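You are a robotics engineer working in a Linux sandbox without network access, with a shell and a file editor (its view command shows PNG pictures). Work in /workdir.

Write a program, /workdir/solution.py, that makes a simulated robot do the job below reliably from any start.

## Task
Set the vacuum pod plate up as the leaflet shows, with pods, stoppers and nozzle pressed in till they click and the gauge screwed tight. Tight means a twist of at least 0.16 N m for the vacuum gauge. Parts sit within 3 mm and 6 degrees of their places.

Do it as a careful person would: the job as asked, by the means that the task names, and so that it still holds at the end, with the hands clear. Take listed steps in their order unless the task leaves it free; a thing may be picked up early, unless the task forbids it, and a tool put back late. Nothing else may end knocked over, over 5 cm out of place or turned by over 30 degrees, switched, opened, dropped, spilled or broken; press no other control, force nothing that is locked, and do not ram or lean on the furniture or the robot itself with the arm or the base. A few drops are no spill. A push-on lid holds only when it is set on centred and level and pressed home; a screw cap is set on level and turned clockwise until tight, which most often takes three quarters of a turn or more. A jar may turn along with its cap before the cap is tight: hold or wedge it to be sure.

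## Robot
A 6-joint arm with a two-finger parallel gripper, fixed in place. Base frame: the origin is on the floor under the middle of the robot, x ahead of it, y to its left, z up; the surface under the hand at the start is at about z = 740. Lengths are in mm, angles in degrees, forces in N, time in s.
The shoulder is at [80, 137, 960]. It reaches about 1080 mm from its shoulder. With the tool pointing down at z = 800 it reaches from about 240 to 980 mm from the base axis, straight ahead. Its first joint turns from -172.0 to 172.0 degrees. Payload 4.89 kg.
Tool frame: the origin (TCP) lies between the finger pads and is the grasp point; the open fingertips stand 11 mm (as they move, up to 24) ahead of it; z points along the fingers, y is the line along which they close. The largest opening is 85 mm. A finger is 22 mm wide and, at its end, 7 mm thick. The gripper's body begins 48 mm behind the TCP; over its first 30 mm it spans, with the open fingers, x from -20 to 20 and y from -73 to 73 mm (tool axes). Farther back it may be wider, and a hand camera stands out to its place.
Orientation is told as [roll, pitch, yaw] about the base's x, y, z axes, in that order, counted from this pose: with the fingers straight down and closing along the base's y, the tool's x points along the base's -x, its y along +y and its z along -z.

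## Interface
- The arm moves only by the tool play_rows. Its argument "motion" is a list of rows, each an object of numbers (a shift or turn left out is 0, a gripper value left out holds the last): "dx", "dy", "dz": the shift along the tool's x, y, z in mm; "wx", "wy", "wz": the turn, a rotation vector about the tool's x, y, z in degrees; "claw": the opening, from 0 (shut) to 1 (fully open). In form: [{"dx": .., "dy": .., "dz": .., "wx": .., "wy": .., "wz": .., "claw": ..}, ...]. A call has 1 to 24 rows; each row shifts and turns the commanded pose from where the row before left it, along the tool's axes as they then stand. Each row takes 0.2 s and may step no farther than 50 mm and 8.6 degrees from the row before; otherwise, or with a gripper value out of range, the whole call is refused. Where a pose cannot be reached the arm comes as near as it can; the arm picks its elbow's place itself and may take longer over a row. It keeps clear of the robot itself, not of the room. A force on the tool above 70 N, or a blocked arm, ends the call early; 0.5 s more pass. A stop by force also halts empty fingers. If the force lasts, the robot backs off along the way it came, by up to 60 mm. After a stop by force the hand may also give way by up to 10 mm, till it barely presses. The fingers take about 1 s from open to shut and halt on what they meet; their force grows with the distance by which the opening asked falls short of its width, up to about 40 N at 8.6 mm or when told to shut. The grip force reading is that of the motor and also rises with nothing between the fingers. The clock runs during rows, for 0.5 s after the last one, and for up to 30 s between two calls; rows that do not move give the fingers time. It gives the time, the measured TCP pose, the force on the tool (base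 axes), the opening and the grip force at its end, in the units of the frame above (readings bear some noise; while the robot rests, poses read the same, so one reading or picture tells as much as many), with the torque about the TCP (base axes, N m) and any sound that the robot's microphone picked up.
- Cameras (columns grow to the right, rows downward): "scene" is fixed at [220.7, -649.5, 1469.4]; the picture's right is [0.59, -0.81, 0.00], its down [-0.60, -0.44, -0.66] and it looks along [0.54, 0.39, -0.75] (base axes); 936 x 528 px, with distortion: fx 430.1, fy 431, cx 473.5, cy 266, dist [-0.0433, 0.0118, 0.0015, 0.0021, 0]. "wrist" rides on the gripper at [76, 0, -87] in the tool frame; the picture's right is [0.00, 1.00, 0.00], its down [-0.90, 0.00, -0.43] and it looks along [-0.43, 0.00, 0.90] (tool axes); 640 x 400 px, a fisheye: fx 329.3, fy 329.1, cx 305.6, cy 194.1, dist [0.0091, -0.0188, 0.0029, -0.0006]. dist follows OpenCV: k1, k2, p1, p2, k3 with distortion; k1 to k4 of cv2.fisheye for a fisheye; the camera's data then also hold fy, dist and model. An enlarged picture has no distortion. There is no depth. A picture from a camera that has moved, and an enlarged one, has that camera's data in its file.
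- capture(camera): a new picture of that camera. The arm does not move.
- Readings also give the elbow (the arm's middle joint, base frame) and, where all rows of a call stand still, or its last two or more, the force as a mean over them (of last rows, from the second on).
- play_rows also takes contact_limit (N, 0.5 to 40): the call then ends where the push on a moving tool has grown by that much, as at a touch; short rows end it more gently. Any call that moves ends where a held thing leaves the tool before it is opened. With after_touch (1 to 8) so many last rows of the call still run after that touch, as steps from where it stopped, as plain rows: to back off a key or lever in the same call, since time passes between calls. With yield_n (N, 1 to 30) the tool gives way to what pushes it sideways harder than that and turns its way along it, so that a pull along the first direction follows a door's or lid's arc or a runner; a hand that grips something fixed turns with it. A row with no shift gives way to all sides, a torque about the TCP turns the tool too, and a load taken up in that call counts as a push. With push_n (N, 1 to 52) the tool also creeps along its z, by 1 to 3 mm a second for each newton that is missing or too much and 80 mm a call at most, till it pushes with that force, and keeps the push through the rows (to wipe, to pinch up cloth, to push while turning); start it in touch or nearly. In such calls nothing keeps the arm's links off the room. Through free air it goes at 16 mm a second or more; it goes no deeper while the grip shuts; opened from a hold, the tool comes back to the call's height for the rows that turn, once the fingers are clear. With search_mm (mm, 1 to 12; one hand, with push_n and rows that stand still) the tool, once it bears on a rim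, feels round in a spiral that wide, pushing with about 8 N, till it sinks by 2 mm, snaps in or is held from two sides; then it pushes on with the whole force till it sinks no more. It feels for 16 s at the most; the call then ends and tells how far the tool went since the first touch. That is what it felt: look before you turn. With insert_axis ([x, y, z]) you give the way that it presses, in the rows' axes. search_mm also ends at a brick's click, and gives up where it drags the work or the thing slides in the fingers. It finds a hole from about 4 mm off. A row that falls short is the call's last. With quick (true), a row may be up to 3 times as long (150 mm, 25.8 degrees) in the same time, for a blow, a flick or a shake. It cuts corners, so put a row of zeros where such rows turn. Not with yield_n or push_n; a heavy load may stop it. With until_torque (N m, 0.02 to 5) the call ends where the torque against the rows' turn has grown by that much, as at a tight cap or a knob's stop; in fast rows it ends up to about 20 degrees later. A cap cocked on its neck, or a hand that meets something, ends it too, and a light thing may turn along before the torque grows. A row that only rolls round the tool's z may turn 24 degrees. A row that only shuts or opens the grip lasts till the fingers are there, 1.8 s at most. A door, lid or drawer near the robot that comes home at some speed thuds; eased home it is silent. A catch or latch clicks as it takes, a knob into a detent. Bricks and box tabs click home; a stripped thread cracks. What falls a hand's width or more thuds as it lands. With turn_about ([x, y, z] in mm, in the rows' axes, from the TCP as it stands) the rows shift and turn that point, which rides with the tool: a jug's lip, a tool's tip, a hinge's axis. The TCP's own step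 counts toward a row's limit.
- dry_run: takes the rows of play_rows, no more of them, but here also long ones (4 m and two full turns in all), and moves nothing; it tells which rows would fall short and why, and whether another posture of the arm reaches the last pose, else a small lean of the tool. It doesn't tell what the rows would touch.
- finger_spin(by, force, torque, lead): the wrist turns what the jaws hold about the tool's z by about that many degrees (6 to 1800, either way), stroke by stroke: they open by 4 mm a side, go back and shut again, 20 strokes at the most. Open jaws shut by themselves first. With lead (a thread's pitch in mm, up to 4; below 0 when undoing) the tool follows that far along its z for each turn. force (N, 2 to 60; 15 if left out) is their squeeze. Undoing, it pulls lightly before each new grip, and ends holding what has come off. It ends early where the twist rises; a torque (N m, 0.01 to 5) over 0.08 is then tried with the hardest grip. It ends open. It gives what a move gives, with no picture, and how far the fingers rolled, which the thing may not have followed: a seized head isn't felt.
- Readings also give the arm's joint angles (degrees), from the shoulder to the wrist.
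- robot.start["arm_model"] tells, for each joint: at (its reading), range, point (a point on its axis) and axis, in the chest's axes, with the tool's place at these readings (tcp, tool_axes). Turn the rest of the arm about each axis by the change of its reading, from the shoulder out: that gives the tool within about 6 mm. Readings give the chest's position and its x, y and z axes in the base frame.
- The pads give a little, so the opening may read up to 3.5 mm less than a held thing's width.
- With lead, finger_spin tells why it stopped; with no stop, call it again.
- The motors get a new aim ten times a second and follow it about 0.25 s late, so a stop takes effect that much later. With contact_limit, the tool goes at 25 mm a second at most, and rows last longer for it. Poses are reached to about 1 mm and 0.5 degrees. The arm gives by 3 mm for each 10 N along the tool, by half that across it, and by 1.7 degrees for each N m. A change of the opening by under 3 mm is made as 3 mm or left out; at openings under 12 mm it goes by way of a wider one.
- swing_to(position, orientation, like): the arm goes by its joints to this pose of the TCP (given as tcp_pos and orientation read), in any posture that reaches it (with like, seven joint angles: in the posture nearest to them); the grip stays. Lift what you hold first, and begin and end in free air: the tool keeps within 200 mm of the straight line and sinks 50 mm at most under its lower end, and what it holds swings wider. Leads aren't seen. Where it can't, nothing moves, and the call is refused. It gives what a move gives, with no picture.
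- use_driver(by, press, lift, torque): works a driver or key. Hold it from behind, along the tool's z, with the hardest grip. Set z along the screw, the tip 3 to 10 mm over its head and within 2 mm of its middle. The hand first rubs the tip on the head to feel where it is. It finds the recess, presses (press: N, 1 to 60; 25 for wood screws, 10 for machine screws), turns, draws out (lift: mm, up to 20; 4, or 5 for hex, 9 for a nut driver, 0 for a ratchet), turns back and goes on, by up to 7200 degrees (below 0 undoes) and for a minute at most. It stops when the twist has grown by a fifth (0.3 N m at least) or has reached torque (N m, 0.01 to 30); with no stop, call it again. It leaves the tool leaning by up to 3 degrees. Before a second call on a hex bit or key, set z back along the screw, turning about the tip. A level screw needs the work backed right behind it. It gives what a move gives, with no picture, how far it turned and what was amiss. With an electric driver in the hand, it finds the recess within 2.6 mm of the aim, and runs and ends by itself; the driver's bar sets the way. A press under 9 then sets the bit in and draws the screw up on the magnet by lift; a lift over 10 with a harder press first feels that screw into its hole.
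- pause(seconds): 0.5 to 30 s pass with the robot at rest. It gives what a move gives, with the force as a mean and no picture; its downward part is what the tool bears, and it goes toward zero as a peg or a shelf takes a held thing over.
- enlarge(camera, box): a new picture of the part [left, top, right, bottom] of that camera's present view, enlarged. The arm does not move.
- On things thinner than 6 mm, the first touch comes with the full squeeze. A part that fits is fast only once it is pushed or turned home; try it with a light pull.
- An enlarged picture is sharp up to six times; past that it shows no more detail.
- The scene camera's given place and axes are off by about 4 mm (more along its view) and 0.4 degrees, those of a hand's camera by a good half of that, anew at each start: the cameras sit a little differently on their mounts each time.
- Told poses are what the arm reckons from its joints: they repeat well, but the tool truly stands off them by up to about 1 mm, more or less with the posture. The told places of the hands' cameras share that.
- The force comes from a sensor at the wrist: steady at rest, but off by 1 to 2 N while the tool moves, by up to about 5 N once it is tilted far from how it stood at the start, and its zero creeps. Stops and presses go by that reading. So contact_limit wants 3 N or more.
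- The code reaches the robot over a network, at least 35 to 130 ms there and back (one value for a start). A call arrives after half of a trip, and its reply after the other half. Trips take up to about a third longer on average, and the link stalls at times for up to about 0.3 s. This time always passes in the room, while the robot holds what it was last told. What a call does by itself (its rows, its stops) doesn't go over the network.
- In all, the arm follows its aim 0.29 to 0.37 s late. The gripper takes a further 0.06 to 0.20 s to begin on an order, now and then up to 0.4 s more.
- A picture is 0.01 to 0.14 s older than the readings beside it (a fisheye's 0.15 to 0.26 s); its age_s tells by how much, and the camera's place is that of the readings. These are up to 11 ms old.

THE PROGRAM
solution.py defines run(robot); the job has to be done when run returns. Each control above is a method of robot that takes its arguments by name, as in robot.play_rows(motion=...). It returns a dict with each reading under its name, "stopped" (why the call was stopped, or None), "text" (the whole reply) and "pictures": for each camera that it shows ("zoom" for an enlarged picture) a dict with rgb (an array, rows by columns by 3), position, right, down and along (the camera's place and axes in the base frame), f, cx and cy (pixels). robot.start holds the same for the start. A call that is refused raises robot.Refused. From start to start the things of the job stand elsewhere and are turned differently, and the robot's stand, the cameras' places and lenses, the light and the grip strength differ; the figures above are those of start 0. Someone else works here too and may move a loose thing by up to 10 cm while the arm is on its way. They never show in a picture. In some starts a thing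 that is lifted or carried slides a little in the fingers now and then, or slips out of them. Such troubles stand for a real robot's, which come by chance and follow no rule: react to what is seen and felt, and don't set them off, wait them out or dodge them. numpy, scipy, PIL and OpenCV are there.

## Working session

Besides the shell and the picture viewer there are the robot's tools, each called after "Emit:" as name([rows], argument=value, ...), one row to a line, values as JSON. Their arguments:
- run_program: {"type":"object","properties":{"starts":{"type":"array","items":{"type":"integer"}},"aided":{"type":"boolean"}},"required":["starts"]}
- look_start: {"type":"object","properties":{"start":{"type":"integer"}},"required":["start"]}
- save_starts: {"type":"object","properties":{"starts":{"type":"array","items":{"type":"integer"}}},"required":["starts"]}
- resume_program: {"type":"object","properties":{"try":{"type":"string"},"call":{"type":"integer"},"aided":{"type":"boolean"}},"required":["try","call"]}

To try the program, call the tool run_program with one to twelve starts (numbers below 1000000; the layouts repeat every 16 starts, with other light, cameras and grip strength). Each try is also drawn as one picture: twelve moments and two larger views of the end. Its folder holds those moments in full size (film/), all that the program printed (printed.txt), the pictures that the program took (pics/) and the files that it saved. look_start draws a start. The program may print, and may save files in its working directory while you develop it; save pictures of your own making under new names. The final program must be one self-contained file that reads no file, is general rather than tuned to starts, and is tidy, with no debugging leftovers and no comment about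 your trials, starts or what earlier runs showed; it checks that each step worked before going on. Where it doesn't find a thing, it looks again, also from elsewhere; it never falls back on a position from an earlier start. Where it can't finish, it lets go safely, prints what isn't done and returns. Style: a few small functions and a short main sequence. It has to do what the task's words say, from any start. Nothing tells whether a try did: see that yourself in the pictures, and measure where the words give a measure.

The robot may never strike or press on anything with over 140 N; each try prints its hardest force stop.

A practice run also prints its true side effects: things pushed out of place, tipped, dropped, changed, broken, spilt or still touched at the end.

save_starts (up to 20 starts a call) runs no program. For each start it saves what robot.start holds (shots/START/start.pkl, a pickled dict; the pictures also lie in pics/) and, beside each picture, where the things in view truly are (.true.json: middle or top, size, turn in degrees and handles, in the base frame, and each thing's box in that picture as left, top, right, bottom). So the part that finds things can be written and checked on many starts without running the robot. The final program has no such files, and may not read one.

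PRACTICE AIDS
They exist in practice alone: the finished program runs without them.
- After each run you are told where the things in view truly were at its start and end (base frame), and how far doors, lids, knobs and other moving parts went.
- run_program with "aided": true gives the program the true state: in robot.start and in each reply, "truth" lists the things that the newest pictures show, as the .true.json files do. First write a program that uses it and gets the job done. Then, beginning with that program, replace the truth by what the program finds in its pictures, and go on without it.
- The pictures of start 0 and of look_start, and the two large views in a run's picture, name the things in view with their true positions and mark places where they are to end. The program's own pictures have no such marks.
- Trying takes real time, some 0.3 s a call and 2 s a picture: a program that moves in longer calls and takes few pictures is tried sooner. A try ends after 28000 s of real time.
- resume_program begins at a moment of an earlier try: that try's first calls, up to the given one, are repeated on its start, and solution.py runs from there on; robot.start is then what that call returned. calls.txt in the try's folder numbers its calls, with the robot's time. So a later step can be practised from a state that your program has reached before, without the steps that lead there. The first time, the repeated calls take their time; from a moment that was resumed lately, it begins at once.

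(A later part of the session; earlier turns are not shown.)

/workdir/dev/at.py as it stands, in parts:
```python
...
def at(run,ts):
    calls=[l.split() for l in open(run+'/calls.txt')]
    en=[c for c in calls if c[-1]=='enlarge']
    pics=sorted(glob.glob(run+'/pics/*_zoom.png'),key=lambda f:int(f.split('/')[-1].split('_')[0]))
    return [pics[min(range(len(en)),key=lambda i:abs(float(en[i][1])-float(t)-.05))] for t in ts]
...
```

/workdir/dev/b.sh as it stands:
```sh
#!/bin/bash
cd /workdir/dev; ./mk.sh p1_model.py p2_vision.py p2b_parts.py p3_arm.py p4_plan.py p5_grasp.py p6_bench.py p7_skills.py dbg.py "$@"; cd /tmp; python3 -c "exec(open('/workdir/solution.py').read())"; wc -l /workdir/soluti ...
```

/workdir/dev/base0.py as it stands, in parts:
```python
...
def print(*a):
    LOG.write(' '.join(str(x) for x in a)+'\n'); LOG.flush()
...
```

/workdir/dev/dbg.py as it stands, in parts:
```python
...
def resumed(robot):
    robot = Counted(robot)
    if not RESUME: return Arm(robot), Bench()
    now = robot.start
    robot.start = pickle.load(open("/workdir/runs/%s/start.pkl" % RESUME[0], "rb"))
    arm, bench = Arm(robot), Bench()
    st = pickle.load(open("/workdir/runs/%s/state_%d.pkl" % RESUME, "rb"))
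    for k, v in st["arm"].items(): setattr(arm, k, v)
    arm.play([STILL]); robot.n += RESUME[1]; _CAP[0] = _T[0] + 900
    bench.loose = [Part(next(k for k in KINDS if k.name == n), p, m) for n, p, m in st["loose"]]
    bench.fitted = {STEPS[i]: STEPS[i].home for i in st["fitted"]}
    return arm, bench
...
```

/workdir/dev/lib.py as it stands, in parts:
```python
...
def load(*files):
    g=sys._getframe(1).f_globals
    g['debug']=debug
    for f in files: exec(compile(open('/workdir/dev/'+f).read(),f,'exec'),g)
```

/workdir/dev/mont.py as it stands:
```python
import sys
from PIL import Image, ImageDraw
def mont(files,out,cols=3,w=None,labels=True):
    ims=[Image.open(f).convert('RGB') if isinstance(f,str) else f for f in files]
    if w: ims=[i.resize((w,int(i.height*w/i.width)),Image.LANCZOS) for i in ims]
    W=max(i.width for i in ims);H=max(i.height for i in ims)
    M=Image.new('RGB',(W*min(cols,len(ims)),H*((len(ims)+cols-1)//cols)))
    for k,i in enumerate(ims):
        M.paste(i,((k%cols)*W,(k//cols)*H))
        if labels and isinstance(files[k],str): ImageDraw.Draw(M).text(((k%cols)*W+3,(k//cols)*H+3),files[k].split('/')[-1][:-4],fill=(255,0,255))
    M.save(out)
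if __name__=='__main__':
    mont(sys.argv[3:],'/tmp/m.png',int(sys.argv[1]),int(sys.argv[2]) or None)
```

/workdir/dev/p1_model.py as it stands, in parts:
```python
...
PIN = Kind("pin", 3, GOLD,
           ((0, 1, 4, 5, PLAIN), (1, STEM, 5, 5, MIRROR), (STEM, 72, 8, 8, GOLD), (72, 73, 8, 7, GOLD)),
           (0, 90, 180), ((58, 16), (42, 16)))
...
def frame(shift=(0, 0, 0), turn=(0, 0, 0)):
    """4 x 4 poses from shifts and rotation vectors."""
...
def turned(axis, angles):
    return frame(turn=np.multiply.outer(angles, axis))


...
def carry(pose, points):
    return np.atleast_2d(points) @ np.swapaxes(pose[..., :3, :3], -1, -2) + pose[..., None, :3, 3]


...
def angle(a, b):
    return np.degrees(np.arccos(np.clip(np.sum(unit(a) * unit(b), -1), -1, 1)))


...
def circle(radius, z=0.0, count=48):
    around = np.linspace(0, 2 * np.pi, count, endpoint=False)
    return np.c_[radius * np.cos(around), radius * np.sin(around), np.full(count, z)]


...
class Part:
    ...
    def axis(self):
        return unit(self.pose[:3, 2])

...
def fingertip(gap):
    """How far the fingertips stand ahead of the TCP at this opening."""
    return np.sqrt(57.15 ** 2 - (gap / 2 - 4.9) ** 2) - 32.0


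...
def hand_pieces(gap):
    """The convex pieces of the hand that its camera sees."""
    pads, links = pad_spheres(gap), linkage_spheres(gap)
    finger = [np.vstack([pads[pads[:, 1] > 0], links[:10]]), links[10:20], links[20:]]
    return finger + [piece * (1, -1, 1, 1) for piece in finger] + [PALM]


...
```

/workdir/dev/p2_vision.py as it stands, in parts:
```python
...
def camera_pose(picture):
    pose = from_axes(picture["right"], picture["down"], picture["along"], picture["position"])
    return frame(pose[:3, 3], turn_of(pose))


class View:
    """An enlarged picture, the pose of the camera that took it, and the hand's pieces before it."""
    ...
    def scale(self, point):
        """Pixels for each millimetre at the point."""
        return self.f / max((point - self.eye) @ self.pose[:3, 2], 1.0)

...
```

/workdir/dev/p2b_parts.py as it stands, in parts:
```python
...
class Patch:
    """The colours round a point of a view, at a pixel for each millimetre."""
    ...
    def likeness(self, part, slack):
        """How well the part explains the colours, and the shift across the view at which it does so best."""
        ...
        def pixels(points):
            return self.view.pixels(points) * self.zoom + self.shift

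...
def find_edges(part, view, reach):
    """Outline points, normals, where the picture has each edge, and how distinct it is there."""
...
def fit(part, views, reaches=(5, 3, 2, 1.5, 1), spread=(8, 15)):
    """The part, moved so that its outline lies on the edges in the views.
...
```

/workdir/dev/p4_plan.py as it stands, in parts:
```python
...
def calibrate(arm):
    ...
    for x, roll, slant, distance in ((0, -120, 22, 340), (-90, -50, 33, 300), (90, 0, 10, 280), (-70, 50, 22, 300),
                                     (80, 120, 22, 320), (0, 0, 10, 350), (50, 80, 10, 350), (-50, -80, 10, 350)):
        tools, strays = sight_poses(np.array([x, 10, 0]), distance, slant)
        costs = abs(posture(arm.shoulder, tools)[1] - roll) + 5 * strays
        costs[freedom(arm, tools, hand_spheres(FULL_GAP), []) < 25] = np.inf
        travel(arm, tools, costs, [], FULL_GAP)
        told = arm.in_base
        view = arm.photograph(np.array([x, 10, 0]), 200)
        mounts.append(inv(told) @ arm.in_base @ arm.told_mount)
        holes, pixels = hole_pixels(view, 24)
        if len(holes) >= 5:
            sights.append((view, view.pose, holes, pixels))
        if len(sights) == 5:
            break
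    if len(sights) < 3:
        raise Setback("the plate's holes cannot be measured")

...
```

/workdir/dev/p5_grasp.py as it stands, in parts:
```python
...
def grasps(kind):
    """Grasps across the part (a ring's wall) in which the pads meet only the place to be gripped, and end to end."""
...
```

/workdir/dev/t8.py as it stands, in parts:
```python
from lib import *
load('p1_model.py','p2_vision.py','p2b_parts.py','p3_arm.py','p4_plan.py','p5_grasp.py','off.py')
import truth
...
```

Emit:
run_program(starts=[4,5,6,8,10,11,12,13])

```text
start 4: the program ran to its end; ended at 988 s after 524 calls; force stops 0; side effects: none; picture: runs/013_start4/film.png
truly, at the start (base frame, mm): seal ring middle [505.0, -300.0, 754.0], turned -90.0 degrees; seal ring middle [505.0, -385.0, 754.0], turned -90.0 degrees; seal ring middle [603.0, -298.0, 754.0], turned 134.0 degrees; seal ring middle [550.0, -467.0, 752.0], turned -106.0 degrees; stop pin middle [565.0, 300.0, 788.0], turned -90.0 degrees; stop pin middle [565.0, 240.0, 788.0], turned -90.0 degrees; stop pin middle [565.0, 180.0, 788.0], turned -90.0 degrees; vacuum pod middle [640.0, 290.0, 781.0], turned -90.0 degrees; vacuum pod middle [485.0, 302.0, 777.0], turned 82.0 degrees; vacuum pod middle [640.0, 200.0, 781.0], turned -90.0 degrees; vacuum pod middle [798.0, 252.0, 764.0], turned -75.0 degrees; port stopper middle [845.0, -394.0, 753.0], turned 92.0 degrees; port stopper middle [752.0, -252.0, 764.0], turned 85.0 degrees; hose nozzle middle [683.0, -328.0, 761.0], turned -98.0 degrees; vacuum gauge middle [666.0, -406.0, 765.0], turned -148.0 degrees
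truly, at the end (base frame, mm): seal ring middle [646.0, -45.0, 819.0], turned -54.0 degrees; seal ring middle [560.0, 35.0, 819.0], turned -68.0 degrees; seal ring middle [645.0, 35.0, 819.0], turned -179.0 degrees; seal ring middle [560.0, -45.0, 819.0], turned -66.0 degrees; stop pin middle [602.0, 83.0, 799.0], turned -159.0 degrees; stop pin middle [710.0, -45.0, 799.0], turned -90.0 degrees; stop pin middle [710.0, 35.0, 799.0], turned -80.0 degrees; vacuum pod middle [645.0, -45.0, 793.0], turned -120.0 degrees; vacuum pod middle [560.0, 35.0, 793.0], turned 63.0 degrees; vacuum pod middle [645.0, 35.0, 793.0], turned -105.0 degrees; vacuum pod middle [560.0, -45.0, 793.0], turned -117.0 degrees; port stopper middle [560.0, -125.0, 779.0], turned -168.0 degrees; port stopper middle [645.0, -125.0, 779.0], turned 95.0 degrees; hose nozzle middle [681.0, -189.0, 791.0], turned 68.0 degrees; vacuum gauge middle [558.0, -188.0, 798.0], turned -161.0 degrees; pod plate middle [620.0, -60.0, 770.0], turned -90.0 degrees

start 5: the program ran to its end; ended at 975 s after 522 calls; force stops 0; side effects: none; picture: runs/013_start5/film.png
truly, at the start (base frame, mm): seal ring middle [855.0, 54.0, 752.0], turned 86.0 degrees; seal ring middle [771.0, 85.0, 754.0], turned -45.0 degrees; seal ring middle [940.0, 150.0, 754.0], turned -69.0 degrees; seal ring middle [831.0, 145.0, 754.0], turned -45.0 degrees; stop pin middle [329.0, 612.0, 788.0], turned -45.0 degrees; stop pin middle [371.0, 569.0, 788.0], turned -45.0 degrees; stop pin middle [414.0, 527.0, 788.0], turned -45.0 degrees; vacuum pod middle [276.0, 736.0, 768.0], turned 145.0 degrees; vacuum pod middle [441.0, 816.0, 764.0], turned -2.0 degrees; vacuum pod middle [385.0, 454.0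, 777.0], turned -109.0 degrees; vacuum pod middle [240.0, 593.0, 768.0], turned 45.0 degrees; port stopper middle [591.0, 187.0, 752.0], turned -77.0 degrees; port stopper middle [803.0, 204.0, 764.0], turned -148.0 degrees; hose nozzle middle [699.0, 163.0, 761.0], turned 137.0 degrees; vacuum gauge middle [861.0, 234.0, 765.0], turned -131.0 degrees
truly, at the end (base frame, mm): seal ring middle [569.0, 364.0, 819.0], turned 128.0 degrees; seal ring middle [630.0, 424.0, 819.0], turned -11.0 degrees; seal ring middle [513.0, 421.0, 819.0], turned -73.0 degrees; seal ring middle [573.0, 481.0, 819.0], turned -17.0 degrees; stop pin middle [509.0, 484.0, 799.0], turned -92.0 degrees; stop pin middle [676.0, 470.0, 799.0], turned -36.0 degrees; stop pin middle [619.0, 527.0, 799.0], turned -33.0 degrees; vacuum pod middle [569.0, 364.0, 793.0], turned -17.0 degrees; vacuum pod middle [513.0, 421.0, 793.0], turned -11.0 degrees; vacuum pod middle [573.0, 481.0, 793.0], turned -120.0 degrees; vacuum pod middle [629.0, 424.0, 793.0], turned 15.0 degrees; port stopper middle [626.0, 307.0, 779.0], turned -64.0 degrees; port stopper middle [686.0, 368.0, 779.0], turned -138.0 degrees; hose nozzle middle [755.0, 348.0, 791.0], turned -25.0 degrees; vacuum gauge middle [669.0, 261.0, 798.0], turned -133.0 degrees; pod plate middle [622.0, 396.0, 770.0], turned -45.0 degrees

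start 6: the program ran to its end; ended at 1904 s after 759 calls; force stops 0; side effects: none; picture: runs/013_start6/film.png
truly, at the start (base frame, mm): seal ring middle [576.0, -286.0, 754.0], turned 150.0 degrees; seal ring middle [564.0, -408.0, 751.0], turned -73.0 degrees; seal ring middle [690.0, -250.0, 754.0], turned -90.0 degrees; seal ring middle [676.0, -379.0, 754.0], turned 21.0 degrees; stop pin middle [665.0, 350.0, 788.0], turned -90.0 degrees; stop pin middle [665.0, 290.0, 788.0], turned -90.0 degrees; stop pin middle [665.0, 230.0, 788.0], turned -90.0 degrees; vacuum pod middle [588.0, 332.0, 777.0], turned 69.0 degrees; vacuum pod middle [743.0, 474.0, 768.0], turned 151.0 degrees; vacuum pod middle [740.0, 250.0, 781.0], turned -90.0 degrees; vacuum pod middle [577.0, 248.0, 777.0], turned -8.0 degrees; port stopper middle [750.0, -367.0, 764.0], turned 125.0 degrees; port stopper middle [830.0, -493.0, 752.0], turned 3.0 degrees; hose nozzle middle [949.0, -259.0, 752.0], turned -3.0 degrees; vacuum gauge middle [760.0, -295.0, 765.0], turned -90.0 degrees
truly, at the end (base frame, mm): seal ring middle [745.0, 5.0, 819.0], turned 140.0 degrees; seal ring middle [660.0, 5.0, 819.0], turned -22.0 degrees; seal ring middle [745.0, 85.0, 819.0], turned -68.0 degrees; seal ring middle [660.0, 86.0, 819.0], turned 67.0 degrees; stop pin middle [810.0, 6.0, 799.0], turned -117.0 degrees; stop pin middle [786.0, 10.0, 811.0], turned -121.0 degrees; stop pin middle [810.0, 85.0, 799.0], turned -171.0 degrees; vacuum pod middle [660.0, 85.0, 793.0], turned 46.0 degrees; vacuum pod middle [660.0, 5.0, 793.0], turned -29.0 degrees; vacuum pod middle [745.0, 85.0, 793.0], turned -101.0 degrees; vacuum pod middle [745.0, 5.0, 793.0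], turned 12.0 degrees; port stopper middle [745.0, -75.0, 779.0], turned 147.0 degrees; port stopper middle [660.0, -75.0, 779.0], turned -8.0 degrees; hose nozzle middle [949.0, -259.0, 752.0], turned -3.0 degrees; vacuum gauge middle [658.0, -138.0, 798.0], turned -91.0 degrees; pod parts board middle [715.0, -10.0, 753.0], turned -90.0 degrees
TIME UP

start 8: the program ran to its end; ended at 1250 s after 609 calls; force stops 0; side effects: none; picture: runs/013_start8/film.png
truly, at the start (base frame, mm): seal ring middle [462.0, -349.0, 753.0], turned 30.0 degrees; seal ring middle [461.0, -469.0, 753.0], turned -81.0 degrees; seal ring middle [590.0, -400.0, 754.0], turned -90.0 degrees; seal ring middle [664.0, -469.0, 754.0], turned -124.0 degrees; stop pin middle [565.0, 200.0, 788.0], turned -90.0 degrees; stop pin middle [565.0, 140.0, 788.0], turned -90.0 degrees; stop pin middle [565.0, 80.0, 788.0], turned -90.0 degrees; vacuum pod middle [673.0, 276.0, 764.0], turned -5.0 degrees; vacuum pod middle [498.0, 207.0, 777.0], turned -129.0 degrees; vacuum pod middle [478.0, 57.0, 777.0], turned -151.0 degrees; vacuum pod middle [725.0, 100.0, 781.0], turned -90.0 degrees; port stopper middle [774.0, -474.0, 755.0], turned -39.0 degrees; port stopper middle [577.0, -554.0, 764.0], turned 105.0 degrees; hose nozzle middle [578.0, -505.0, 761.0], turned 40.0 degrees; vacuum gauge middle [440.0, -225.0, 760.0], turned -116.0 degrees; pod plate middle [620.0, -160.0, 770.0], turned -90.0 degrees
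truly, at the end (base frame, mm): seal ring middle [560.0, -65.0, 819.0], turned 70.0 degrees; seal ring middle [560.0, -145.0, 819.0], turned -47.0 degrees; seal ring middle [644.0, -65.0, 819.0], turned -70.0 degrees; seal ring middle [644.0, -145.0, 819.0], turned -104.0 degrees; stop pin middle [393.0, -194.0, 748.0], turned 20.0 degrees; stop pin middle [710.0, -65.0, 799.0], turned -109.0 degrees; stop pin middle [684.0, -58.0, 786.0], turned 163.0 degrees; vacuum pod middle [560.0, -145.0, 793.0], turned -48.0 degrees; vacuum pod middle [560.0, -65.0, 793.0], turned -159.0 degrees; vacuum pod middle [645.0, -145.0, 793.0], turned -163.0 degrees; vacuum pod middle [645.0, -65.0, 793.0], turned -105.0 degrees; port stopper middle [645.0, -225.0, 779.0], turned -31.0 degrees; port stopper middle [560.0, -225.0, 779.0], turned 118.0 degrees; hose nozzle middle [680.0, -288.0, 791.0], turned 173.0 degrees; vacuum gauge middle [558.0, -288.0, 798.0], turned -87.0 degrees; pod plate middle [620.0, -160.0, 770.0], turned -90.0 degrees
not done: pin (-15, 90)
not done: pin (-143, -18)

start 10: the program ran to its end; ended at 1105 s after 591 calls; force stops 0; side effects: none; picture: runs/013_start10/film.png
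truly, at the start (base frame, mm): seal ring middle [705.0, -464.0, 753.0], turned 123.0 degrees; seal ring middle [573.0, -449.0, 753.0], turned -139.0 degrees; seal ring middle [559.0, -172.0, 752.0], turned 55.0 degrees; seal ring middle [633.0, -268.0, 754.0], turned 92.0 degrees; stop pin middle [665.0, 300.0, 788.0], turned -90.0 degrees; stop pin middle [665.0, 240.0, 788.0], turned -90.0 degrees; stop pin middle [665.0, 180.0, 788.0], turned -90.0 degrees; vacuum pod middle [740.0, 290.0, 781.0], turned -90.0 degrees; vacuum pod middle [898.0, 335.0, 764.0], turned -91.0 degrees; vacuum pod middle [577.0, 291.0, 777.0], turned -63.0 degrees; vacuum pod middle [825.0, 200.0, 781.0], turned -90.0 degrees; port stopper middle [662.0, -328.0, 764.0], turned 80.0 degrees; port stopper middle [889.0, -369.0, 753.0], turned 119.0 degrees; hose nozzle middle [925.0, -449.0, 752.0], turned 150.0 degrees; vacuum gauge middle [759.0, -297.0, 765.0], turned -67.0 degrees; cracked rubber mount middle [508.0, -705.0, 768.0], turned -90.0 degrees
truly, at the end (base frame, mm): seal ring middle [746.0, -44.0, 819.0], turned 154.0 degrees; seal ring middle [660.0, 35.0, 819.0], turned -96.0 degrees; seal ring middle [660.0, -45.0, 819.0], turned 75.0 degrees; seal ring middle [745.0, 35.0, 819.0], turned 89.0 degrees; stop pin middle [703.0, 84.0, 799.0], turned -102.0 degrees; stop pin middle [810.0, -44.0, 799.0], turned -113.0 degrees; stop pin middle [810.0, 36.0, 799.0], turned -110.0 degrees; vacuum pod middle [745.0, -45.0, 793.0], turned -120.0 degrees; vacuum pod middle [660.0, -45.0, 793.0], turned -133.0 degrees; vacuum pod middle [660.0, 35.0, 793.0], turned -53.0 degrees; vacuum pod middle [745.0, 35.0, 793.0], turned -106.0 degrees; port stopper middle [745.0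, -125.0, 779.0], turned 98.0 degrees; port stopper middle [660.0, -125.0, 779.0], turned -3.0 degrees; hose nozzle middle [780.0, -188.0, 791.0], turned 136.0 degrees; vacuum gauge middle [658.0, -188.0, 798.0], turned -105.0 degrees; pod plate middle [720.0, -60.0, 770.0], turned -90.0 degrees

start 11: the program ran to its end; ended at 1115 s after 579 calls; force stops 0; side effects: none; picture: runs/013_start11/film.png
truly, at the start (base frame, mm): seal ring middle [462.0, -184.0, 753.0], turned 157.0 degrees; seal ring middle [476.0, -308.0, 754.0], turned -95.0 degrees; seal ring middle [590.0, -250.0, 754.0], turned -90.0 degrees; seal ring middle [567.0, -374.0, 754.0], turned 163.0 degrees; stop pin middle [565.0, 350.0, 788.0], turned -90.0 degrees; stop pin middle [565.0, 290.0, 788.0], turned -90.0 degrees; stop pin middle [565.0, 230.0, 788.0], turned -90.0 degrees; vacuum pod middle [629.0, 482.0, 768.0], turned -59.0 degrees; vacuum pod middle [797.0, 251.0, 764.0], turned -89.0 degrees; vacuum pod middle [479.0, 376.0, 777.0], turned 65.0 degrees; vacuum pod middle [472.0, 274.0, 777.0], turned -102.0 degrees; port stopper middle [683.0, -239.0, 764.0], turned -117.0 degrees; port stopper middle [711.0, -442.0, 752.0], turned 180.0 degrees; hose nozzle middle [685.0, -361.0, 761.0], turned -89.0 degrees; vacuum gauge middle [483.0, -405.0, 765.0], turned 4.0 degrees; pod plate middle [620.0, -10.0, 770.0], turned -90.0 degrees
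truly, at the end (base frame, mm): seal ring middle [645.0, 4.0, 819.0], turned -168.0 degrees; seal ring middle [560.0, 84.0, 819.0], turned -49.0 degrees; seal ring middle [645.0, 85.0, 819.0], turned -52.0 degrees; seal ring middle [560.0, 5.0, 819.0], turned -167.0 degrees; stop pin middle [602.0, 133.0, 799.0], turned -130.0 degrees; stop pin middle [710.0, 4.0, 799.0], turned -122.0 degrees; stop pin middle [710.0, 85.0, 799.0], turned -112.0 degrees; vacuum pod middle [560.0, 5.0, 793.0], turned 108.0 degrees; vacuum pod middle [560.0, 85.0, 793.0], turned -136.0 degrees; vacuum pod middle [645.0, 5.0, 793.0], turned 22.0 degrees; vacuum pod middle [645.0, 85.0, 793.0], turned -121.0 degrees; port stopper middle [645.0, -75.0, 779.0], turned -108.0 degrees; port stopper middle [560.0, -75.0, 779.0], turned 142.0 degrees; hose nozzle middle [681.0, -139.0, 791.0], turned 127.0 degrees; vacuum gauge middle [558.0, -138.0, 798.0], turned 19.0 degrees; pod plate middle [620.0, -10.0, 770.0], turned -90.0 degrees

start 12: the program ran to its end; ended at 955 s after 512 calls; force stops 0; side effects: none; picture: runs/013_start12/film.png
truly, at the start (base frame, mm): seal ring middle [500.0, -185.0, 754.0], turned 12.0 degrees; seal ring middle [489.0, -346.0, 754.0], turned -105.0 degrees; seal ring middle [590.0, -200.0, 754.0], turned -90.0 degrees; seal ring middle [590.0, -285.0, 754.0], turned -90.0 degrees; stop pin middle [565.0, 400.0, 788.0], turned -90.0 degrees; stop pin middle [565.0, 340.0, 788.0], turned -90.0 degrees; stop pin middle [565.0, 280.0, 788.0], turned -90.0 degrees; vacuum pod middle [479.0, 333.0, 777.0], turned 180.0 degrees; vacuum pod middle [791.0, 463.0, 764.0], turned 85.0 degrees; vacuum pod middle [663.0, 583.0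, 764.0], turned 29.0 degrees; vacuum pod middle [798.0, 311.0, 764.0], turned -75.0 degrees; port stopper middle [774.0, -254.0, 755.0], turned -124.0 degrees; port stopper middle [493.0, -274.0, 764.0], turned 39.0 degrees; hose nozzle middle [668.0, -207.0, 761.0], turned -135.0 degrees; vacuum gauge middle [658.0, -325.0, 765.0], turned 89.0 degrees; pod plate middle [620.0, 40.0, 770.0], turned -90.0 degrees
truly, at the end (base frame, mm): seal ring middle [645.0, 55.0, 819.0], turned 52.0 degrees; seal ring middle [560.0, 55.0, 819.0], turned -68.0 degrees; seal ring middle [645.0, 135.0, 819.0], turned -60.0 degrees; seal ring middle [560.0, 135.0, 819.0], turned -68.0 degrees; stop pin middle [602.0, 183.0, 799.0], turned -120.0 degrees; stop pin middle [710.0, 55.0, 799.0], turned -122.0 degrees; stop pin middle [710.0, 135.0, 799.0], turned -113.0 degrees; vacuum pod middle [645.0, 135.0, 793.0], turned 155.0 degrees; vacuum pod middle [560.0, 135.0, 793.0], turned 3.0 degrees; vacuum pod middle [560.0, 55.0, 793.0], turned 73.0 degrees; vacuum pod middle [645.0, 55.0, 793.0], turned -87.0 degrees; port stopper middle [645.0, -25.0, 779.0], turned -110.0 degrees; port stopper middle [560.0, -25.0, 779.0], turned 65.0 degrees; hose nozzle middle [680.0, -88.0, 791.0], turned 139.0 degrees; vacuum gauge middle [557.0, -88.0, 798.0], turned 81.0 degrees; pod plate middle [620.0, 40.0, 770.0], turned -90.0 degrees

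start 13: the program ran to its end; ended at 1328 s after 622 calls; force stops 0; side effects: none; picture: runs/013_start13/film.png
truly, at the start (base frame, mm): seal ring middle [506.0, -263.0, 752.0], turned 104.0 degrees; seal ring middle [563.0, -543.0, 754.0], turned -119.0 degrees; seal ring middle [640.0, -400.0, 754.0], turned -90.0 degrees; seal ring middle [547.0, -381.0, 754.0], turned 94.0 degrees; stop pin middle [615.0, 200.0, 788.0], turned -90.0 degrees; stop pin middle [615.0, 140.0, 788.0], turned -90.0 degrees; stop pin middle [615.0, 80.0, 788.0], turned -90.0 degrees; vacuum pod middle [487.0, 149.0, 764.0], turned 125.0 degrees; vacuum pod middle [775.0, 190.0, 781.0], turned -90.0 degrees; vacuum pod middle [690.0, 100.0, 781.0], turned -90.0 degrees; vacuum pod middle [848.0, 102.0, 764.0], turned -74.0 degrees; port stopper middle [725.0, -518.0, 761.0], turned 88.0 degrees; port stopper middle [660.0, -554.0, 764.0], turned -42.0 degrees; hose nozzle middle [909.0, -466.0, 752.0], turned -6.0 degrees; vacuum gauge middle [715.0, -415.0, 765.0], turned 77.0 degrees; pod plate middle [670.0, -160.0, 770.0], turned -90.0 degrees
truly, at the end (base frame, mm): seal ring middle [695.0, -65.0, 819.0], turned 157.0 degrees; seal ring middle [610.0, -145.0, 819.0], turned -90.0 degrees; seal ring middle [695.0, -145.0, 819.0], turned -72.0 degrees; seal ring middle [611.0, -65.0, 819.0], turned 140.0 degrees; stop pin middle [760.0, -145.0, 799.0], turned -90.0 degrees; stop pin middle [760.0, -65.0, 799.0], turned -91.0 degrees; stop pin middle [747.0, -103.0, 786.0], turned 129.0 degrees; vacuum pod middle [610.0, -65.0, 793.0], turned 83.0 degrees; vacuum pod middle [695.0, -65.0, 793.0], turned -116.0 degrees; vacuum pod middle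 [695.0, -145.0, 793.0], turned -144.0 degrees; vacuum pod middle [610.0, -145.0, 793.0], turned -120.0 degrees; port stopper middle [610.0, -225.0, 779.0], turned 118.0 degrees; port stopper middle [695.0, -225.0, 779.0], turned -17.0 degrees; hose nozzle middle [730.0, -287.0, 791.0], turned -3.0 degrees; vacuum gauge middle [608.0, -288.0, 798.0], turned 105.0 degrees; pod plate middle [670.0, -160.0, 770.0], turned -90.0 degrees
not done: pin (-143, -18)
```

```bash
cd /workdir/runs; for d in 013_*; do echo "== $d"; grep -E "SETBACK|missing|RIVAL" $d/log.txt | cut -c1-150 | head -12; done
```

```text
== 013_start10
  89.7 missing []
 654.7 SETBACK the ring is not where it was
 713.6 SETBACK the fingers did not get hold of the ring
 732.2 SETBACK the fingers did not get hold of the ring
== 013_start11
  96.1 missing []
== 013_start12
  93.8 missing []
== 013_start13
  97.6 missing []
 362.7 SETBACK the arm stopped on its way (stopped in row 1: the held thing left the tool; the commanded pose is now the measured one)
 876.6 SETBACK the pin does not sit right
 993.9 SETBACK the fingers cannot get at the pin
1044.7 SETBACK the fingers cannot get at the pin
1068.0 SETBACK the fingers cannot get at the pin
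1088.5 SETBACK the fingers cannot get at the pin
1106.0 SETBACK the fingers cannot get at the pin
1122.5 SETBACK the fingers cannot get at the pin
== 013_start4
 106.8 missing []
== 013_start5
  94.6 missing []
== 013_start6
 146.3 missing []
 856.8 SETBACK the pin does not sit right
 986.6 SETBACK the pin is not where it was
1513.6 SETBACK no pin is to be found
== 013_start8
  95.0 missing []
 773.2 SETBACK the pin does not sit right
 897.4 SETBACK the pin does not sit right
1024.6 SETBACK the pin has moved
1034.8 SETBACK the fingers cannot get at the pin
1049.7 SETBACK the fingers cannot get at the pin
1064.2 SETBACK the fingers cannot get at the pin
1081.0 SETBACK the fingers cannot get at the pin
1095.8 SETBACK the fingers cannot get at the pin
1111.5 SETBACK the fingers cannot get at the pin
1125.5 SETBACK the fingers cannot get at the pin
1140.3 SETBACK the fingers cannot get at the pin
```

```bash
cd /workdir/runs; for s in 13 6 8; do echo "== $s"; grep -B16 "SETBACK the pin does not sit" 013_start$s/log.txt | grep -v -E "observed|call" | cut -c1-150; done; echo; grep -h -A8 "pick pin" 013_start{4,5,10,11,12}/log.txt | grep -E "lowered|felt|checked" | cut -c1-80 | head -32
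```

```text
== 13
 846.4 pick pin(-240,-55,10 t1 a-0 m0.80 v2) slant 0 16 cost 2.8 tool [-0.01  0.01 -1.  ] y [ 0.51  0.86 -0.  ]
 847.3   check 0.85 [ 0.78 -0.31 -0.93] 0.8 1.0
 852.5   grip 0.1 16.1 41.7 [-0.3, 0.2, 0.0]
 856.4   holes 3 [-0.32 -0.07  0.  ]
 856.4   in hand 0.81 10 [ 0.11 -0.3   7.47] [  0.53 -12.64   0.  ] gap 16.1
 861.8   lowered -7.5 [-0.21 -0.02  6.46] [-1.5, 0.3, 0.2] stopped in row 8: the force on the tool 
 868.8   checked pin 0.02 [ 0.46 -2.31 12.59] 4.0
 872.9   checked pin 0.02 [ 0.07 -0.68  8.33] 3.9
 876.6   checked pin 0.02 [-0.95 -1.42  7.67] 3.2
 876.6 SETBACK the pin does not sit right
== 6
 825.7 pick pin(-300,-55,11 t0 a0 m0.84 v2) slant 0 16 cost 2.7 tool [-0. -0. -1.] y [ 0.87  0.5  -0.  ]
 826.6   check 0.86 [ 0.63 -0.66 -1.08] 0.2 1.0
 831.8   grip -0.5 16.0 35.9 [0.0, -0.3, -0.4]
 836.6   holes 2 [-0.29  0.37  0.  ]
 836.6   in hand 0.76 10 [-0.45 -0.21  8.27] [ -0.21 -11.42  -0.  ] gap 16.0
 842.0   lowered -8.1 [-0.5   0.65  5.95] [0.1, 0.0, -0.4] stopped in row 8: the force on the tool 
 849.0   checked pin 0.18 [-2.47 -2.87  6.86] 6.5
 853.1   checked pin 0.19 [-0.45 -1.15  2.11] 2.6
 856.8   checked pin 0.19 [3.28 0.74 3.64] 4.5
 856.8 SETBACK the pin does not sit right
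== 8
 743.2 pick pin(-242,-54,10 t2 a-0 m0.76 v2) slant 0 16 cost 2.9 tool [-0.03  0.01 -1.  ] y [0.28 0.96 0.  ]
 744.1   check 0.86 [ 1.71 -0.5  -0.7 ] 1.5 1.0
 749.4   grip -0.0 16.0 45.1 [0.0, 0.8, 0.5]
 753.4   holes 3 [-0.26 -0.2   0.  ]
 753.4   in hand 0.8 10 [-0.61  0.34  6.94] [  0.79 -11.13   0.  ] gap 16.0
 758.5   lowered -6.7 [ 0.68 -0.    7.23] [0.3, 0.8, 0.0] stopped in row 8: the force on the tool 
 765.5   checked pin 0.18 [-1.72 -3.47  8.23] 7.5
 769.5   checked pin 0.18 [ 0.81 -1.69  3.83] 5.5
 773.2   checked pin 0.23 [-1.02 -2.64  7.97] 7.5
 773.2 SETBACK the pin does not sit right
--
 865.5 pick pin(-360,-54,11 t0 a-0 m0.83 v2) slant 0 16 cost 2.9 tool [-0.  0. -1.] y [0.64 0.77 0.  ]
 866.3   check 0.83 [ 0.75 -0.6  -0.9 ] 0.4 1.0
 871.7   grip 0.1 16.0 44.9 [-0.2, 0.8, 0.8]
 876.8   holes 2 [ 0.31 -0.33  0.  ]
 876.8   in hand 0.81 10 [-0.41  0.32  8.73] [ -0.19 -11.69  -0.  ] gap 16.0
 882.1   lowered -8.4 [0.23 0.53 5.69] [0.4, 0.4, 0.7] stopped in row 8: the force on the tool 
 889.2   checked pin 0.01 [ 0.2  -2.32 13.02] 3.7
 893.7   checked pin 0.02 [-1.57  2.35  1.35] 2.2
 897.4   checked pin 0.06 [-3.57 -0.16  5.93] 11.4
 897.4 SETBACK the pin does not sit right

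 791.9   lowered -14.9 [ 0.15  0.49 -0.91] [0.1, 0.2, 1.6] None
 799.7   checked pin 0.86 [-0.27 -0.08 -1.31] 0.1
 829.6   lowered -14.5 [ 0.2  -0.08 -0.49] [2.3, -1.0, 2.5] None
 837.7   checked pin 0.85 [-0.02 -0.32 -1.15] 0.2
 862.8   lowered -14.5 [ 0.37  0.24 -0.54] [0.3, 0.3, 2.5] None
 869.9   checked pin 0.83 [-0.    0.1  -0.74] 0.0
 812.2   lowered -15.8 [-0.27  0.59 -1.78] [-0.5, 0.5, -0.3] None
 819.7   checked pin 0.87 [-0.66  0.71 -1.92] 0.2
 850.4   lowered -15.1 [ 0.56  0.21 -1.14] [-1.1, 0.2, -0.1] None
 859.2   checked pin 0.84 [ 0.22 -0.29 -2.21] 0.4
 862.1   checked pin 0.87 [ 0.9  -0.09 -0.82] 0.6
 888.0   lowered -15.2 [-0.37 -0.26 -1.16] [-0.5, 0.4, -0.6] None
 894.9   checked pin 0.86 [-0.45 -0.25 -1.44] 0.5
 882.0   lowered -14.5 [-0.12  0.53 -0.53] [1.6, -3.2, 0.8] None
 889.8   checked pin 0.76 [-0.18 -0.3  -0.56] 0.3
 919.5   lowered -14.6 [-0.02  0.62 -0.63] [-0.1, -0.2, 0.0] None
 927.5   checked pin 0.74 [ 0.03 -0.23 -0.58] 0.2
 954.5   lowered -14.6 [ 0.24  0.17 -0.58] [-0.6, -0.7, 3.4] None
 961.5   checked pin 0.85 [-0.51  0.47 -0.77] 0.5
 918.7   lowered -14.5 [-0.16  0.38 -0.5 ] [-0.7, -0.3, 2.8] None
 926.5   checked pin 0.78 [ 0.12 -0.17 -0.12] 0.5
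 957.8   lowered -14.6 [-0.24  0.34 -0.58] [-0.7, 0.4, 2.8] None
 965.8   checked pin 0.71 [ 0.14 -0.09 -0.47] 0.5
 998.6   lowered -14.9 [ 0.58 -0.25 -0.89] [0.0, 0.5, 3.0] None
1005.9   checked pin 0.82 [-0.69 -0.28 -0.72] 0.8
 789.1   lowered -13.9 [0.47 0.39 0.11] [0.7, 0.1, 2.6] None
 796.8   checked pin 0.79 [-0.23 -0.05  0.02] 0.5
 825.1   lowered -14.1 [-0.19  0.52 -0.1 ] [-0.1, -0.2, 1.8] None
 833.0   checked pin 0.76 [-0.51 -0.   -0.44] 0.5
 862.0   lowered 0.2 [ 0.58  0.38 14.23] [0.1, -0.7, -0.1] stopped in row 5: the
 864.7   felt -14.2 stopped in row 3: it sank and bears again, or is held from t
 871.7   checked pin 0.84 [-0.12 -0.46 -0.52] 0.1
```

```bash
cd /workdir/runs; grep -h -A4 "pick pin" 013_start{4,5,10,11,12}/log.txt | grep -E "in hand" | cut -c1-90; python3 ../dev/mont.py 4 380 013_start13/k*held_856.jpg 013_start6/k*held_836.jpg 013_start8/k*held_753.jpg 013_start4/k*held_78?.jpg 013_start13/k*pick_847.jpg 013_start13/k*check_868.jpg 013_start6/k*check_84?.jpg 013_start8/k*check_765.jpg
```

```text
 786.5   in hand 0.87 1 [-0.28  0.04 -0.01] [ 0.42 -0.47  0.  ] gap 16.1
 824.1   in hand 0.86 1 [ 0.3  -0.03  0.37] [ 0.78 -0.29  0.  ] gap 16.1
 857.2   in hand 0.8 1 [-0.38  0.03  0.01] [ 0.1  -0.43  0.  ] gap 16.1
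 806.7   in hand 0.86 1 [-0.35  0.26 -0.33] [-0.16 -0.58 -0.  ] gap 16.0
 844.8   in hand 0.87 1 [0.51 0.18 0.35] [ 0.14 -0.37  0.  ] gap 16.0
 882.5   in hand 0.89 1 [-0.55  0.4  -0.54] [-0.32 -0.69 -0.  ] gap 16.0
 876.6   in hand 0.88 1 [0.18 0.13 0.47] [0.82 0.01 0.  ] gap 16.0
 913.9   in hand 0.94 1 [-0.38  0.19 -0.13] [ 0.64 -0.23  0.  ] gap 15.5
 948.9   in hand 0.79 1 [-0.74  0.1  -0.09] [-0.22 -0.78 -0.  ] gap 16.0
 913.0   in hand 0.89 1 [0.07 0.27 0.27] [0.58 0.03 0.  ] gap 16.0
 952.1   in hand 0.91 1 [0.21 0.33 0.14] [0.24 0.51 0.  ] gap 16.0
 993.0   in hand 0.78 1 [ 0.23  0.19 -0.14] [ 0.09 -0.21  0.  ] gap 16.0
 783.6   in hand 0.92 1 [-0.31  0.21  0.17] [ 0.02 -0.52  0.  ] gap 16.0
 819.6   in hand 0.92 1 [0.24 0.04 0.49] [ 0.6  -0.34  0.  ] gap 16.0
 857.1   in hand 0.86 1 [ 0.67 -0.07 -0.33] [ 0.67 -0.5   0.  ] gap 16.0
```

View /tmp/m.png

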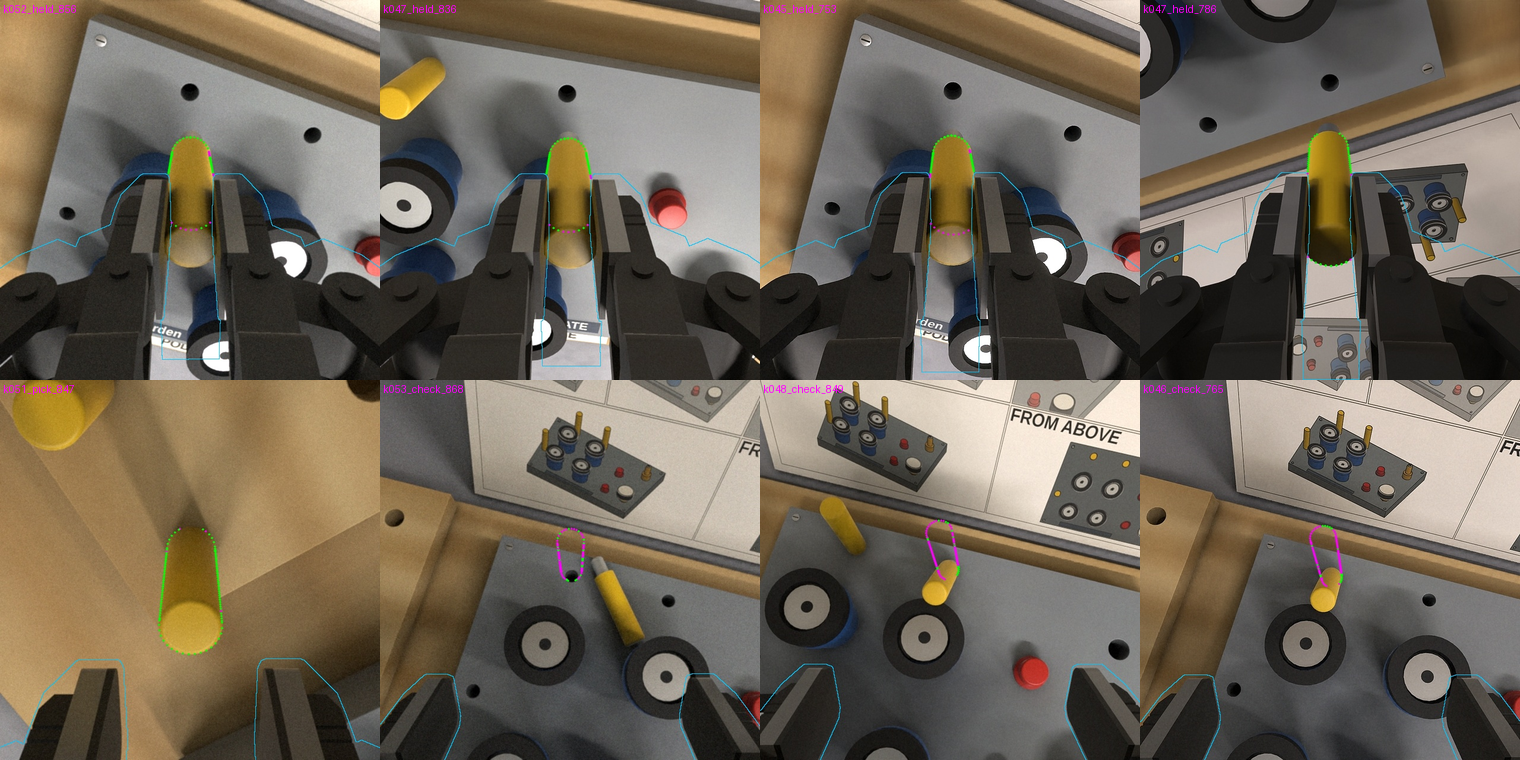

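```bash
cd /workdir/runs; python3 - <<'E'
import re,glob,numpy as np
for f in sorted(glob.glob('01[03]_start*/log.txt')):
    last=''
    for l in open(f):
        if 'pick ' in l: last=l.split()[2].split('(')[0]
        m=re.search(r'in hand ([\d.]+) (\d+) \[(.*?)\] \[(.*?)\]',l)
        if m:
            a=np.array(m[3].split(),float); b=np.array(m[4].split(),float)
            if np.linalg.norm(a)>2 or np.linalg.norm(b)>3.5 or float(m[1])<.62: print(f[:11],last,l.strip()[:90])
E
cd ../dev; cat > re.py <<'E'
E
rm re.py; cat > rv.py <<'E'
# rebuild views of a run
from lib import *
load('p1_model.py','p2_vision.py','p2b_parts.py','p3_arm.py','p4_plan.py','p5_grasp.py','p6_bench.py')
import glob,json,at
from PIL import Image
from mont import mont
def state(run,t):
    calls=[l.split() for l in open(run+'/calls.txt')]
    n=max(int(c[0]) for c in calls if float(c[1])<=t+.2)
    fs=sorted(glob.glob(run+'/state_*.pkl'),key=lambda f:int(f.split('_')[-1][:-4]))
    fs=[f for f in fs if int(f.split('_')[-1][:-4])<=n] or fs[:1]
    return pickle.load(open(fs[-1],'rb'))
def rview(run,t,gap=85,k=0):
    run='/workdir/runs/'+run
    f=at.at(run,[t])[0]
    if k:
        P=sorted(glob.glob(run+'/pics/*_zoom.png'),key=lambda f:int(f.split('/')[-1].split('_')[0])); f=P[P.index(f)+k]
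    d=json.load(open(f[:-4]+'.json')); d['rgb']=np.array(Image.open(f).convert('RGB'))
    a=state(run,t)['arm']; tool=a['base']@camera_pose(d)@inv(a['told_mount'])
    v=View(d,tool@a['mount'],a['grey'],[np.c_[carry(tool,p[:,:3]),p[:,3]] for p in hand_pieces(gap)]); v.tool=tool; v.file=f
    return v
def overlay(view,parts):
    im=np.clip(view.rgb*125,0,255).astype(np.uint8).copy()
    for part in parts:
        pts,n,seen,dist=find_edges(part,view,1.5)
        if len(pts)>=10:
            for a,b,dd in zip(view.pixels(carry(part.pose,pts)),seen,dist):
                cv2.circle(im,np.int32(a*16),20,(0,255,0) if dd>.5 and norm(a-b)/view.scale(part.middle)<.5 else (255,0,255),-1,cv2.LINE_AA,4)
    return Image.fromarray(im)
def brief(p):
    return "%s(%.1f,%.1f,%.1f t%.0f a%.0f m%.2f v%d)" % (p.kind.name, *p.middle, p.tilt, np.degrees(np.arctan2(p.axis[1], p.axis[0])) * (p.tilt > 8), p.match, len(p.views))
E
cat > t12.py <<'E'
from rv import *
g=min((g for g in grasps(PIN) if g.slant<1),key=lambda g:g.cost)
for run,t in (('013_start13',856.4),('013_start6',836.6),('013_start8',753.4),('013_start8',876.8),('013_start4',786.5)):
    v=max((rview(run,t,16,k) for k in (0,1)),key=lambda v:v.f); out=[]
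    for turn,shift in ((0,0),(-15,7)):
        pv=frame((fingertip(16)-6)*Z)
        p=fit(Part(PIN,v.tool@frame(shift*Z)@pv@turned(Y,turn)@inv(pv)@g.held.pose),[v],spread=(3,6))
        lk=Patch(v,p.middle,PIN).likeness(p,1)[0]; now=Part(PIN,inv(v.tool)@p.pose)
        out.append('m%.2f edge %.2f like %.2f %s %.0f'%(p.match,p.match**2/lk,lk,(now.middle-g.held.middle).round(1),angle(now.axis,g.held.axis)))
    print(run,*out,sep=' | ')
E
python3 t12.py
```

```text
010_start0/ gauge 116.3   in hand 0.88 1 [0.28 0.06 5.03] [-1.14 -0.31  0.01] gap 46.0
010_start0/ pod 567.7   in hand 0.93 1 [-1.05  0.28  3.47] [-0.07 -0.85  0.08] gap 51.2
010_start0/ nozzle 1120.9   in hand 0.67 10 [-1.48  0.42  6.04] [-0.51  3.21 -0.6 ] gap 23.6
010_start0/ nozzle 1157.4   in hand 0.06 10 [2.77 0.41 4.04] [ -0.   -32.86  -0.  ] gap 0.0
010_start0/ nozzle 1211.6   in hand 0.7 10 [1.31 0.33 1.88] [-0.24  5.19 -0.29] gap 23.6
010_start0/ nozzle 1215.8   in hand 0.69 10 [-3.08  0.16  4.82] [-0.08 -1.94 -0.06] gap 23.6
010_start0/ nozzle 1245.7   in hand 0.71 10 [-2.29  0.32  5.12] [-0.09  2.55 -0.  ] gap 23.6
010_start1/ gauge 110.9   in hand 0.86 1 [0.08 0.04 3.55] [-0.74 -0.    0.  ] gap 45.9
010_start1/ nozzle 925.9   in hand 0.8 1 [ 0.8  -0.04  1.96] [-0.14  0.61  0.17] gap 23.5
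010_start1/ nozzle 1152.8   in hand 0.81 1 [ 0.5  -0.07  2.45] [-0.43  1.    0.02] gap 23.5
010_start2/ stopper 322.7   in hand 0.75 10 [-3.67 -0.13  6.63] [ -0.19 -10.84  -0.11] gap 19.6
010_start2/ stopper 326.7   in hand 0.79 1 [-0.32  0.08 -2.01] [-0.18 -4.54 -0.13] gap 19.6
010_start2/ ring 710.6   in hand 0.15 10 [ 1.83 -3.44  0.67] [0.53 3.38 0.  ] gap 43.6
010_start2/ ring 712.7   in hand 0.16 10 [ 0.85 -0.81  0.74] [  1.57 -13.67   0.  ] gap 43.6
010_start2/ nozzle 1017.6   in hand 0.73 10 [-1.09 -0.15  6.09] [-0.01  3.15 -0.01] gap 23.6
010_start3/ stopper 210.2   in hand 0.83 1 [-0.5  -0.46  0.25] [-0.27  6.19 -0.  ] gap 19.6
010_start8/ pin 6216.5   in hand 0.73 10 [2.2  0.36 6.54] [-0.18 18.7  -0.49] gap 15.6
010_start8/ pin 6250.5   in hand 0.76 10 [-11.77   0.47  11.91] [ -0.2  -35.46   0.35] gap 16.0
010_start8/ pin 6253.5   in hand 0.75 1 [0.16 0.19 2.98] [ 0.44 -3.78 -0.15] gap 16.0
010_start8/ pin 6303.1   in hand 0.79 1 [-1.89 -0.13  2.13] [-0.   -0.96 -0.28] gap 16.0
010_start8/ pin 6363.8   in hand 0.81 1 [-2.13  0.58  2.08] [-0.38 -2.04  0.46] gap 16.0
010_start8/ nozzle 6433.6   in hand 0.67 10 [-0.36  0.44  3.45] [0.05 3.27 0.06] gap 23.8
010_start8/ nozzle 6437.8   in hand 0.7 10 [-2.63  0.13  3.09] [-0.05 14.73 -0.03] gap 23.8
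010_start8/ nozzle 6459.9   in hand 0.67 10 [-0.73  0.56  3.41] [0.38 2.99 0.45] gap 24.2
010_start8/ nozzle 6463.8   in hand 0.66 10 [-2.73  0.01  4.42] [ 0.03 -1.43  0.02] gap 24.2
010_start9/ nozzle 1254.5   in hand 0.02 10 [-4.83  0.29 -1.9 ] [-1.29 11.33 -0.  ] gap 0.0
010_start9/ nozzle 1569.0   in hand 0.72 1 [0.68 0.06 2.45] [ 0.24 -0.91  0.  ] gap 23.7
013_start11 pod 563.8   in hand 0.89 1 [2.63 0.02 1.21] [-0.    0.76  0.05] gap 43.3
013_start11 pod 589.8   in hand 0.93 1 [-0.62  0.46  3.  ] [-0.12 -0.22  0.14] gap 51.2
013_start12 ring 746.9   in hand 0.74 1 [-0.1   0.27  0.15] [-5.28 -2.07 -0.  ] gap 12.4
013_start13 stopper 286.7   in hand 0.78 1 [2.06 0.02 2.99] [-0.05 -0.66  0.03] gap 19.2
013_start13 pod 364.4   in hand 0.2 10 [ 8.19 -0.32  2.1 ] [ 0.36 32.2   0.  ] gap 0.0
013_start13 pod 472.2   in hand 0.9 1 [ 1.84  0.24 -1.12] [-0.25 -3.24  0.36] gap 51.5
013_start13 ring 817.4   in hand 0.86 1 [-0.81 -0.58 -1.31] [ 6.01 -0.23  0.  ] gap 12.7
013_start13 pin 856.4   in hand 0.81 10 [ 0.11 -0.3   7.47] [  0.53 -12.64   0.  ] gap 16.1
013_start13 nozzle 1265.6   in hand 0.81 1 [ 1.3  -0.2   1.54] [0.19 5.02 0.23] gap 23.7
013_start5/ pod 512.6   in hand 0.84 1 [2.36 0.37 0.37] [-0.21  0.03 -0.  ] gap 51.5
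013_start6/ pin 836.6   in hand 0.76 10 [-0.45 -0.21  8.27] [ -0.21 -11.42  -0.  ] gap 16.0
013_start6/ pin 927.0   in hand 0.77 10 [-3.73  0.23 -0.58] [ -0.48 -12.34  -0.1 ] gap 16.0
013_start8/ pin 753.4   in hand 0.8 10 [-0.61  0.34  6.94] [  0.79 -11.13   0.  ] gap 16.0
013_start8/ pin 838.5   in hand 0.82 1 [-1.41  0.12 -0.55] [-0.51 -3.63 -0.04] gap 16.0
013_start8/ pin 876.8   in hand 0.81 10 [-0.41  0.32  8.73] [ -0.19 -11.69  -0.  ] gap 16.0
013_start8/ nozzle 1193.4   in hand 0.73 1 [1.27 0.7  0.91] [0.28 4.52 0.33] gap 23.8
013_start13 | m0.71 edge 0.94 like 0.53 [-0.1 -0.2 -1. ] 2 | m0.81 edge 0.91 like 0.71 [ 0.1 -0.3  7.5] 13
013_start6 | m0.69 edge 0.94 like 0.50 [-0.8 -0.1  0.1] 1 | m0.76 edge 0.90 like 0.64 [-0.5 -0.2  8.3] 11
013_start8 | m0.71 edge 0.90 like 0.56 [-0.4  0.4 -0.5] 2 | m0.80 edge 0.84 like 0.75 [-0.6  0.3  6.9] 11
013_start8 | m0.70 edge 0.89 like 0.55 [-0.7  0.4  0.4] 1 | m0.81 edge 0.92 like 0.72 [-0.4  0.3  8.7] 12
013_start4 | m0.87 edge 0.93 like 0.81 [-0.3  0.  -0. ] 1 | m0.81 edge 0.86 like 0.77 [-0.8  0.   7.1] 9
```

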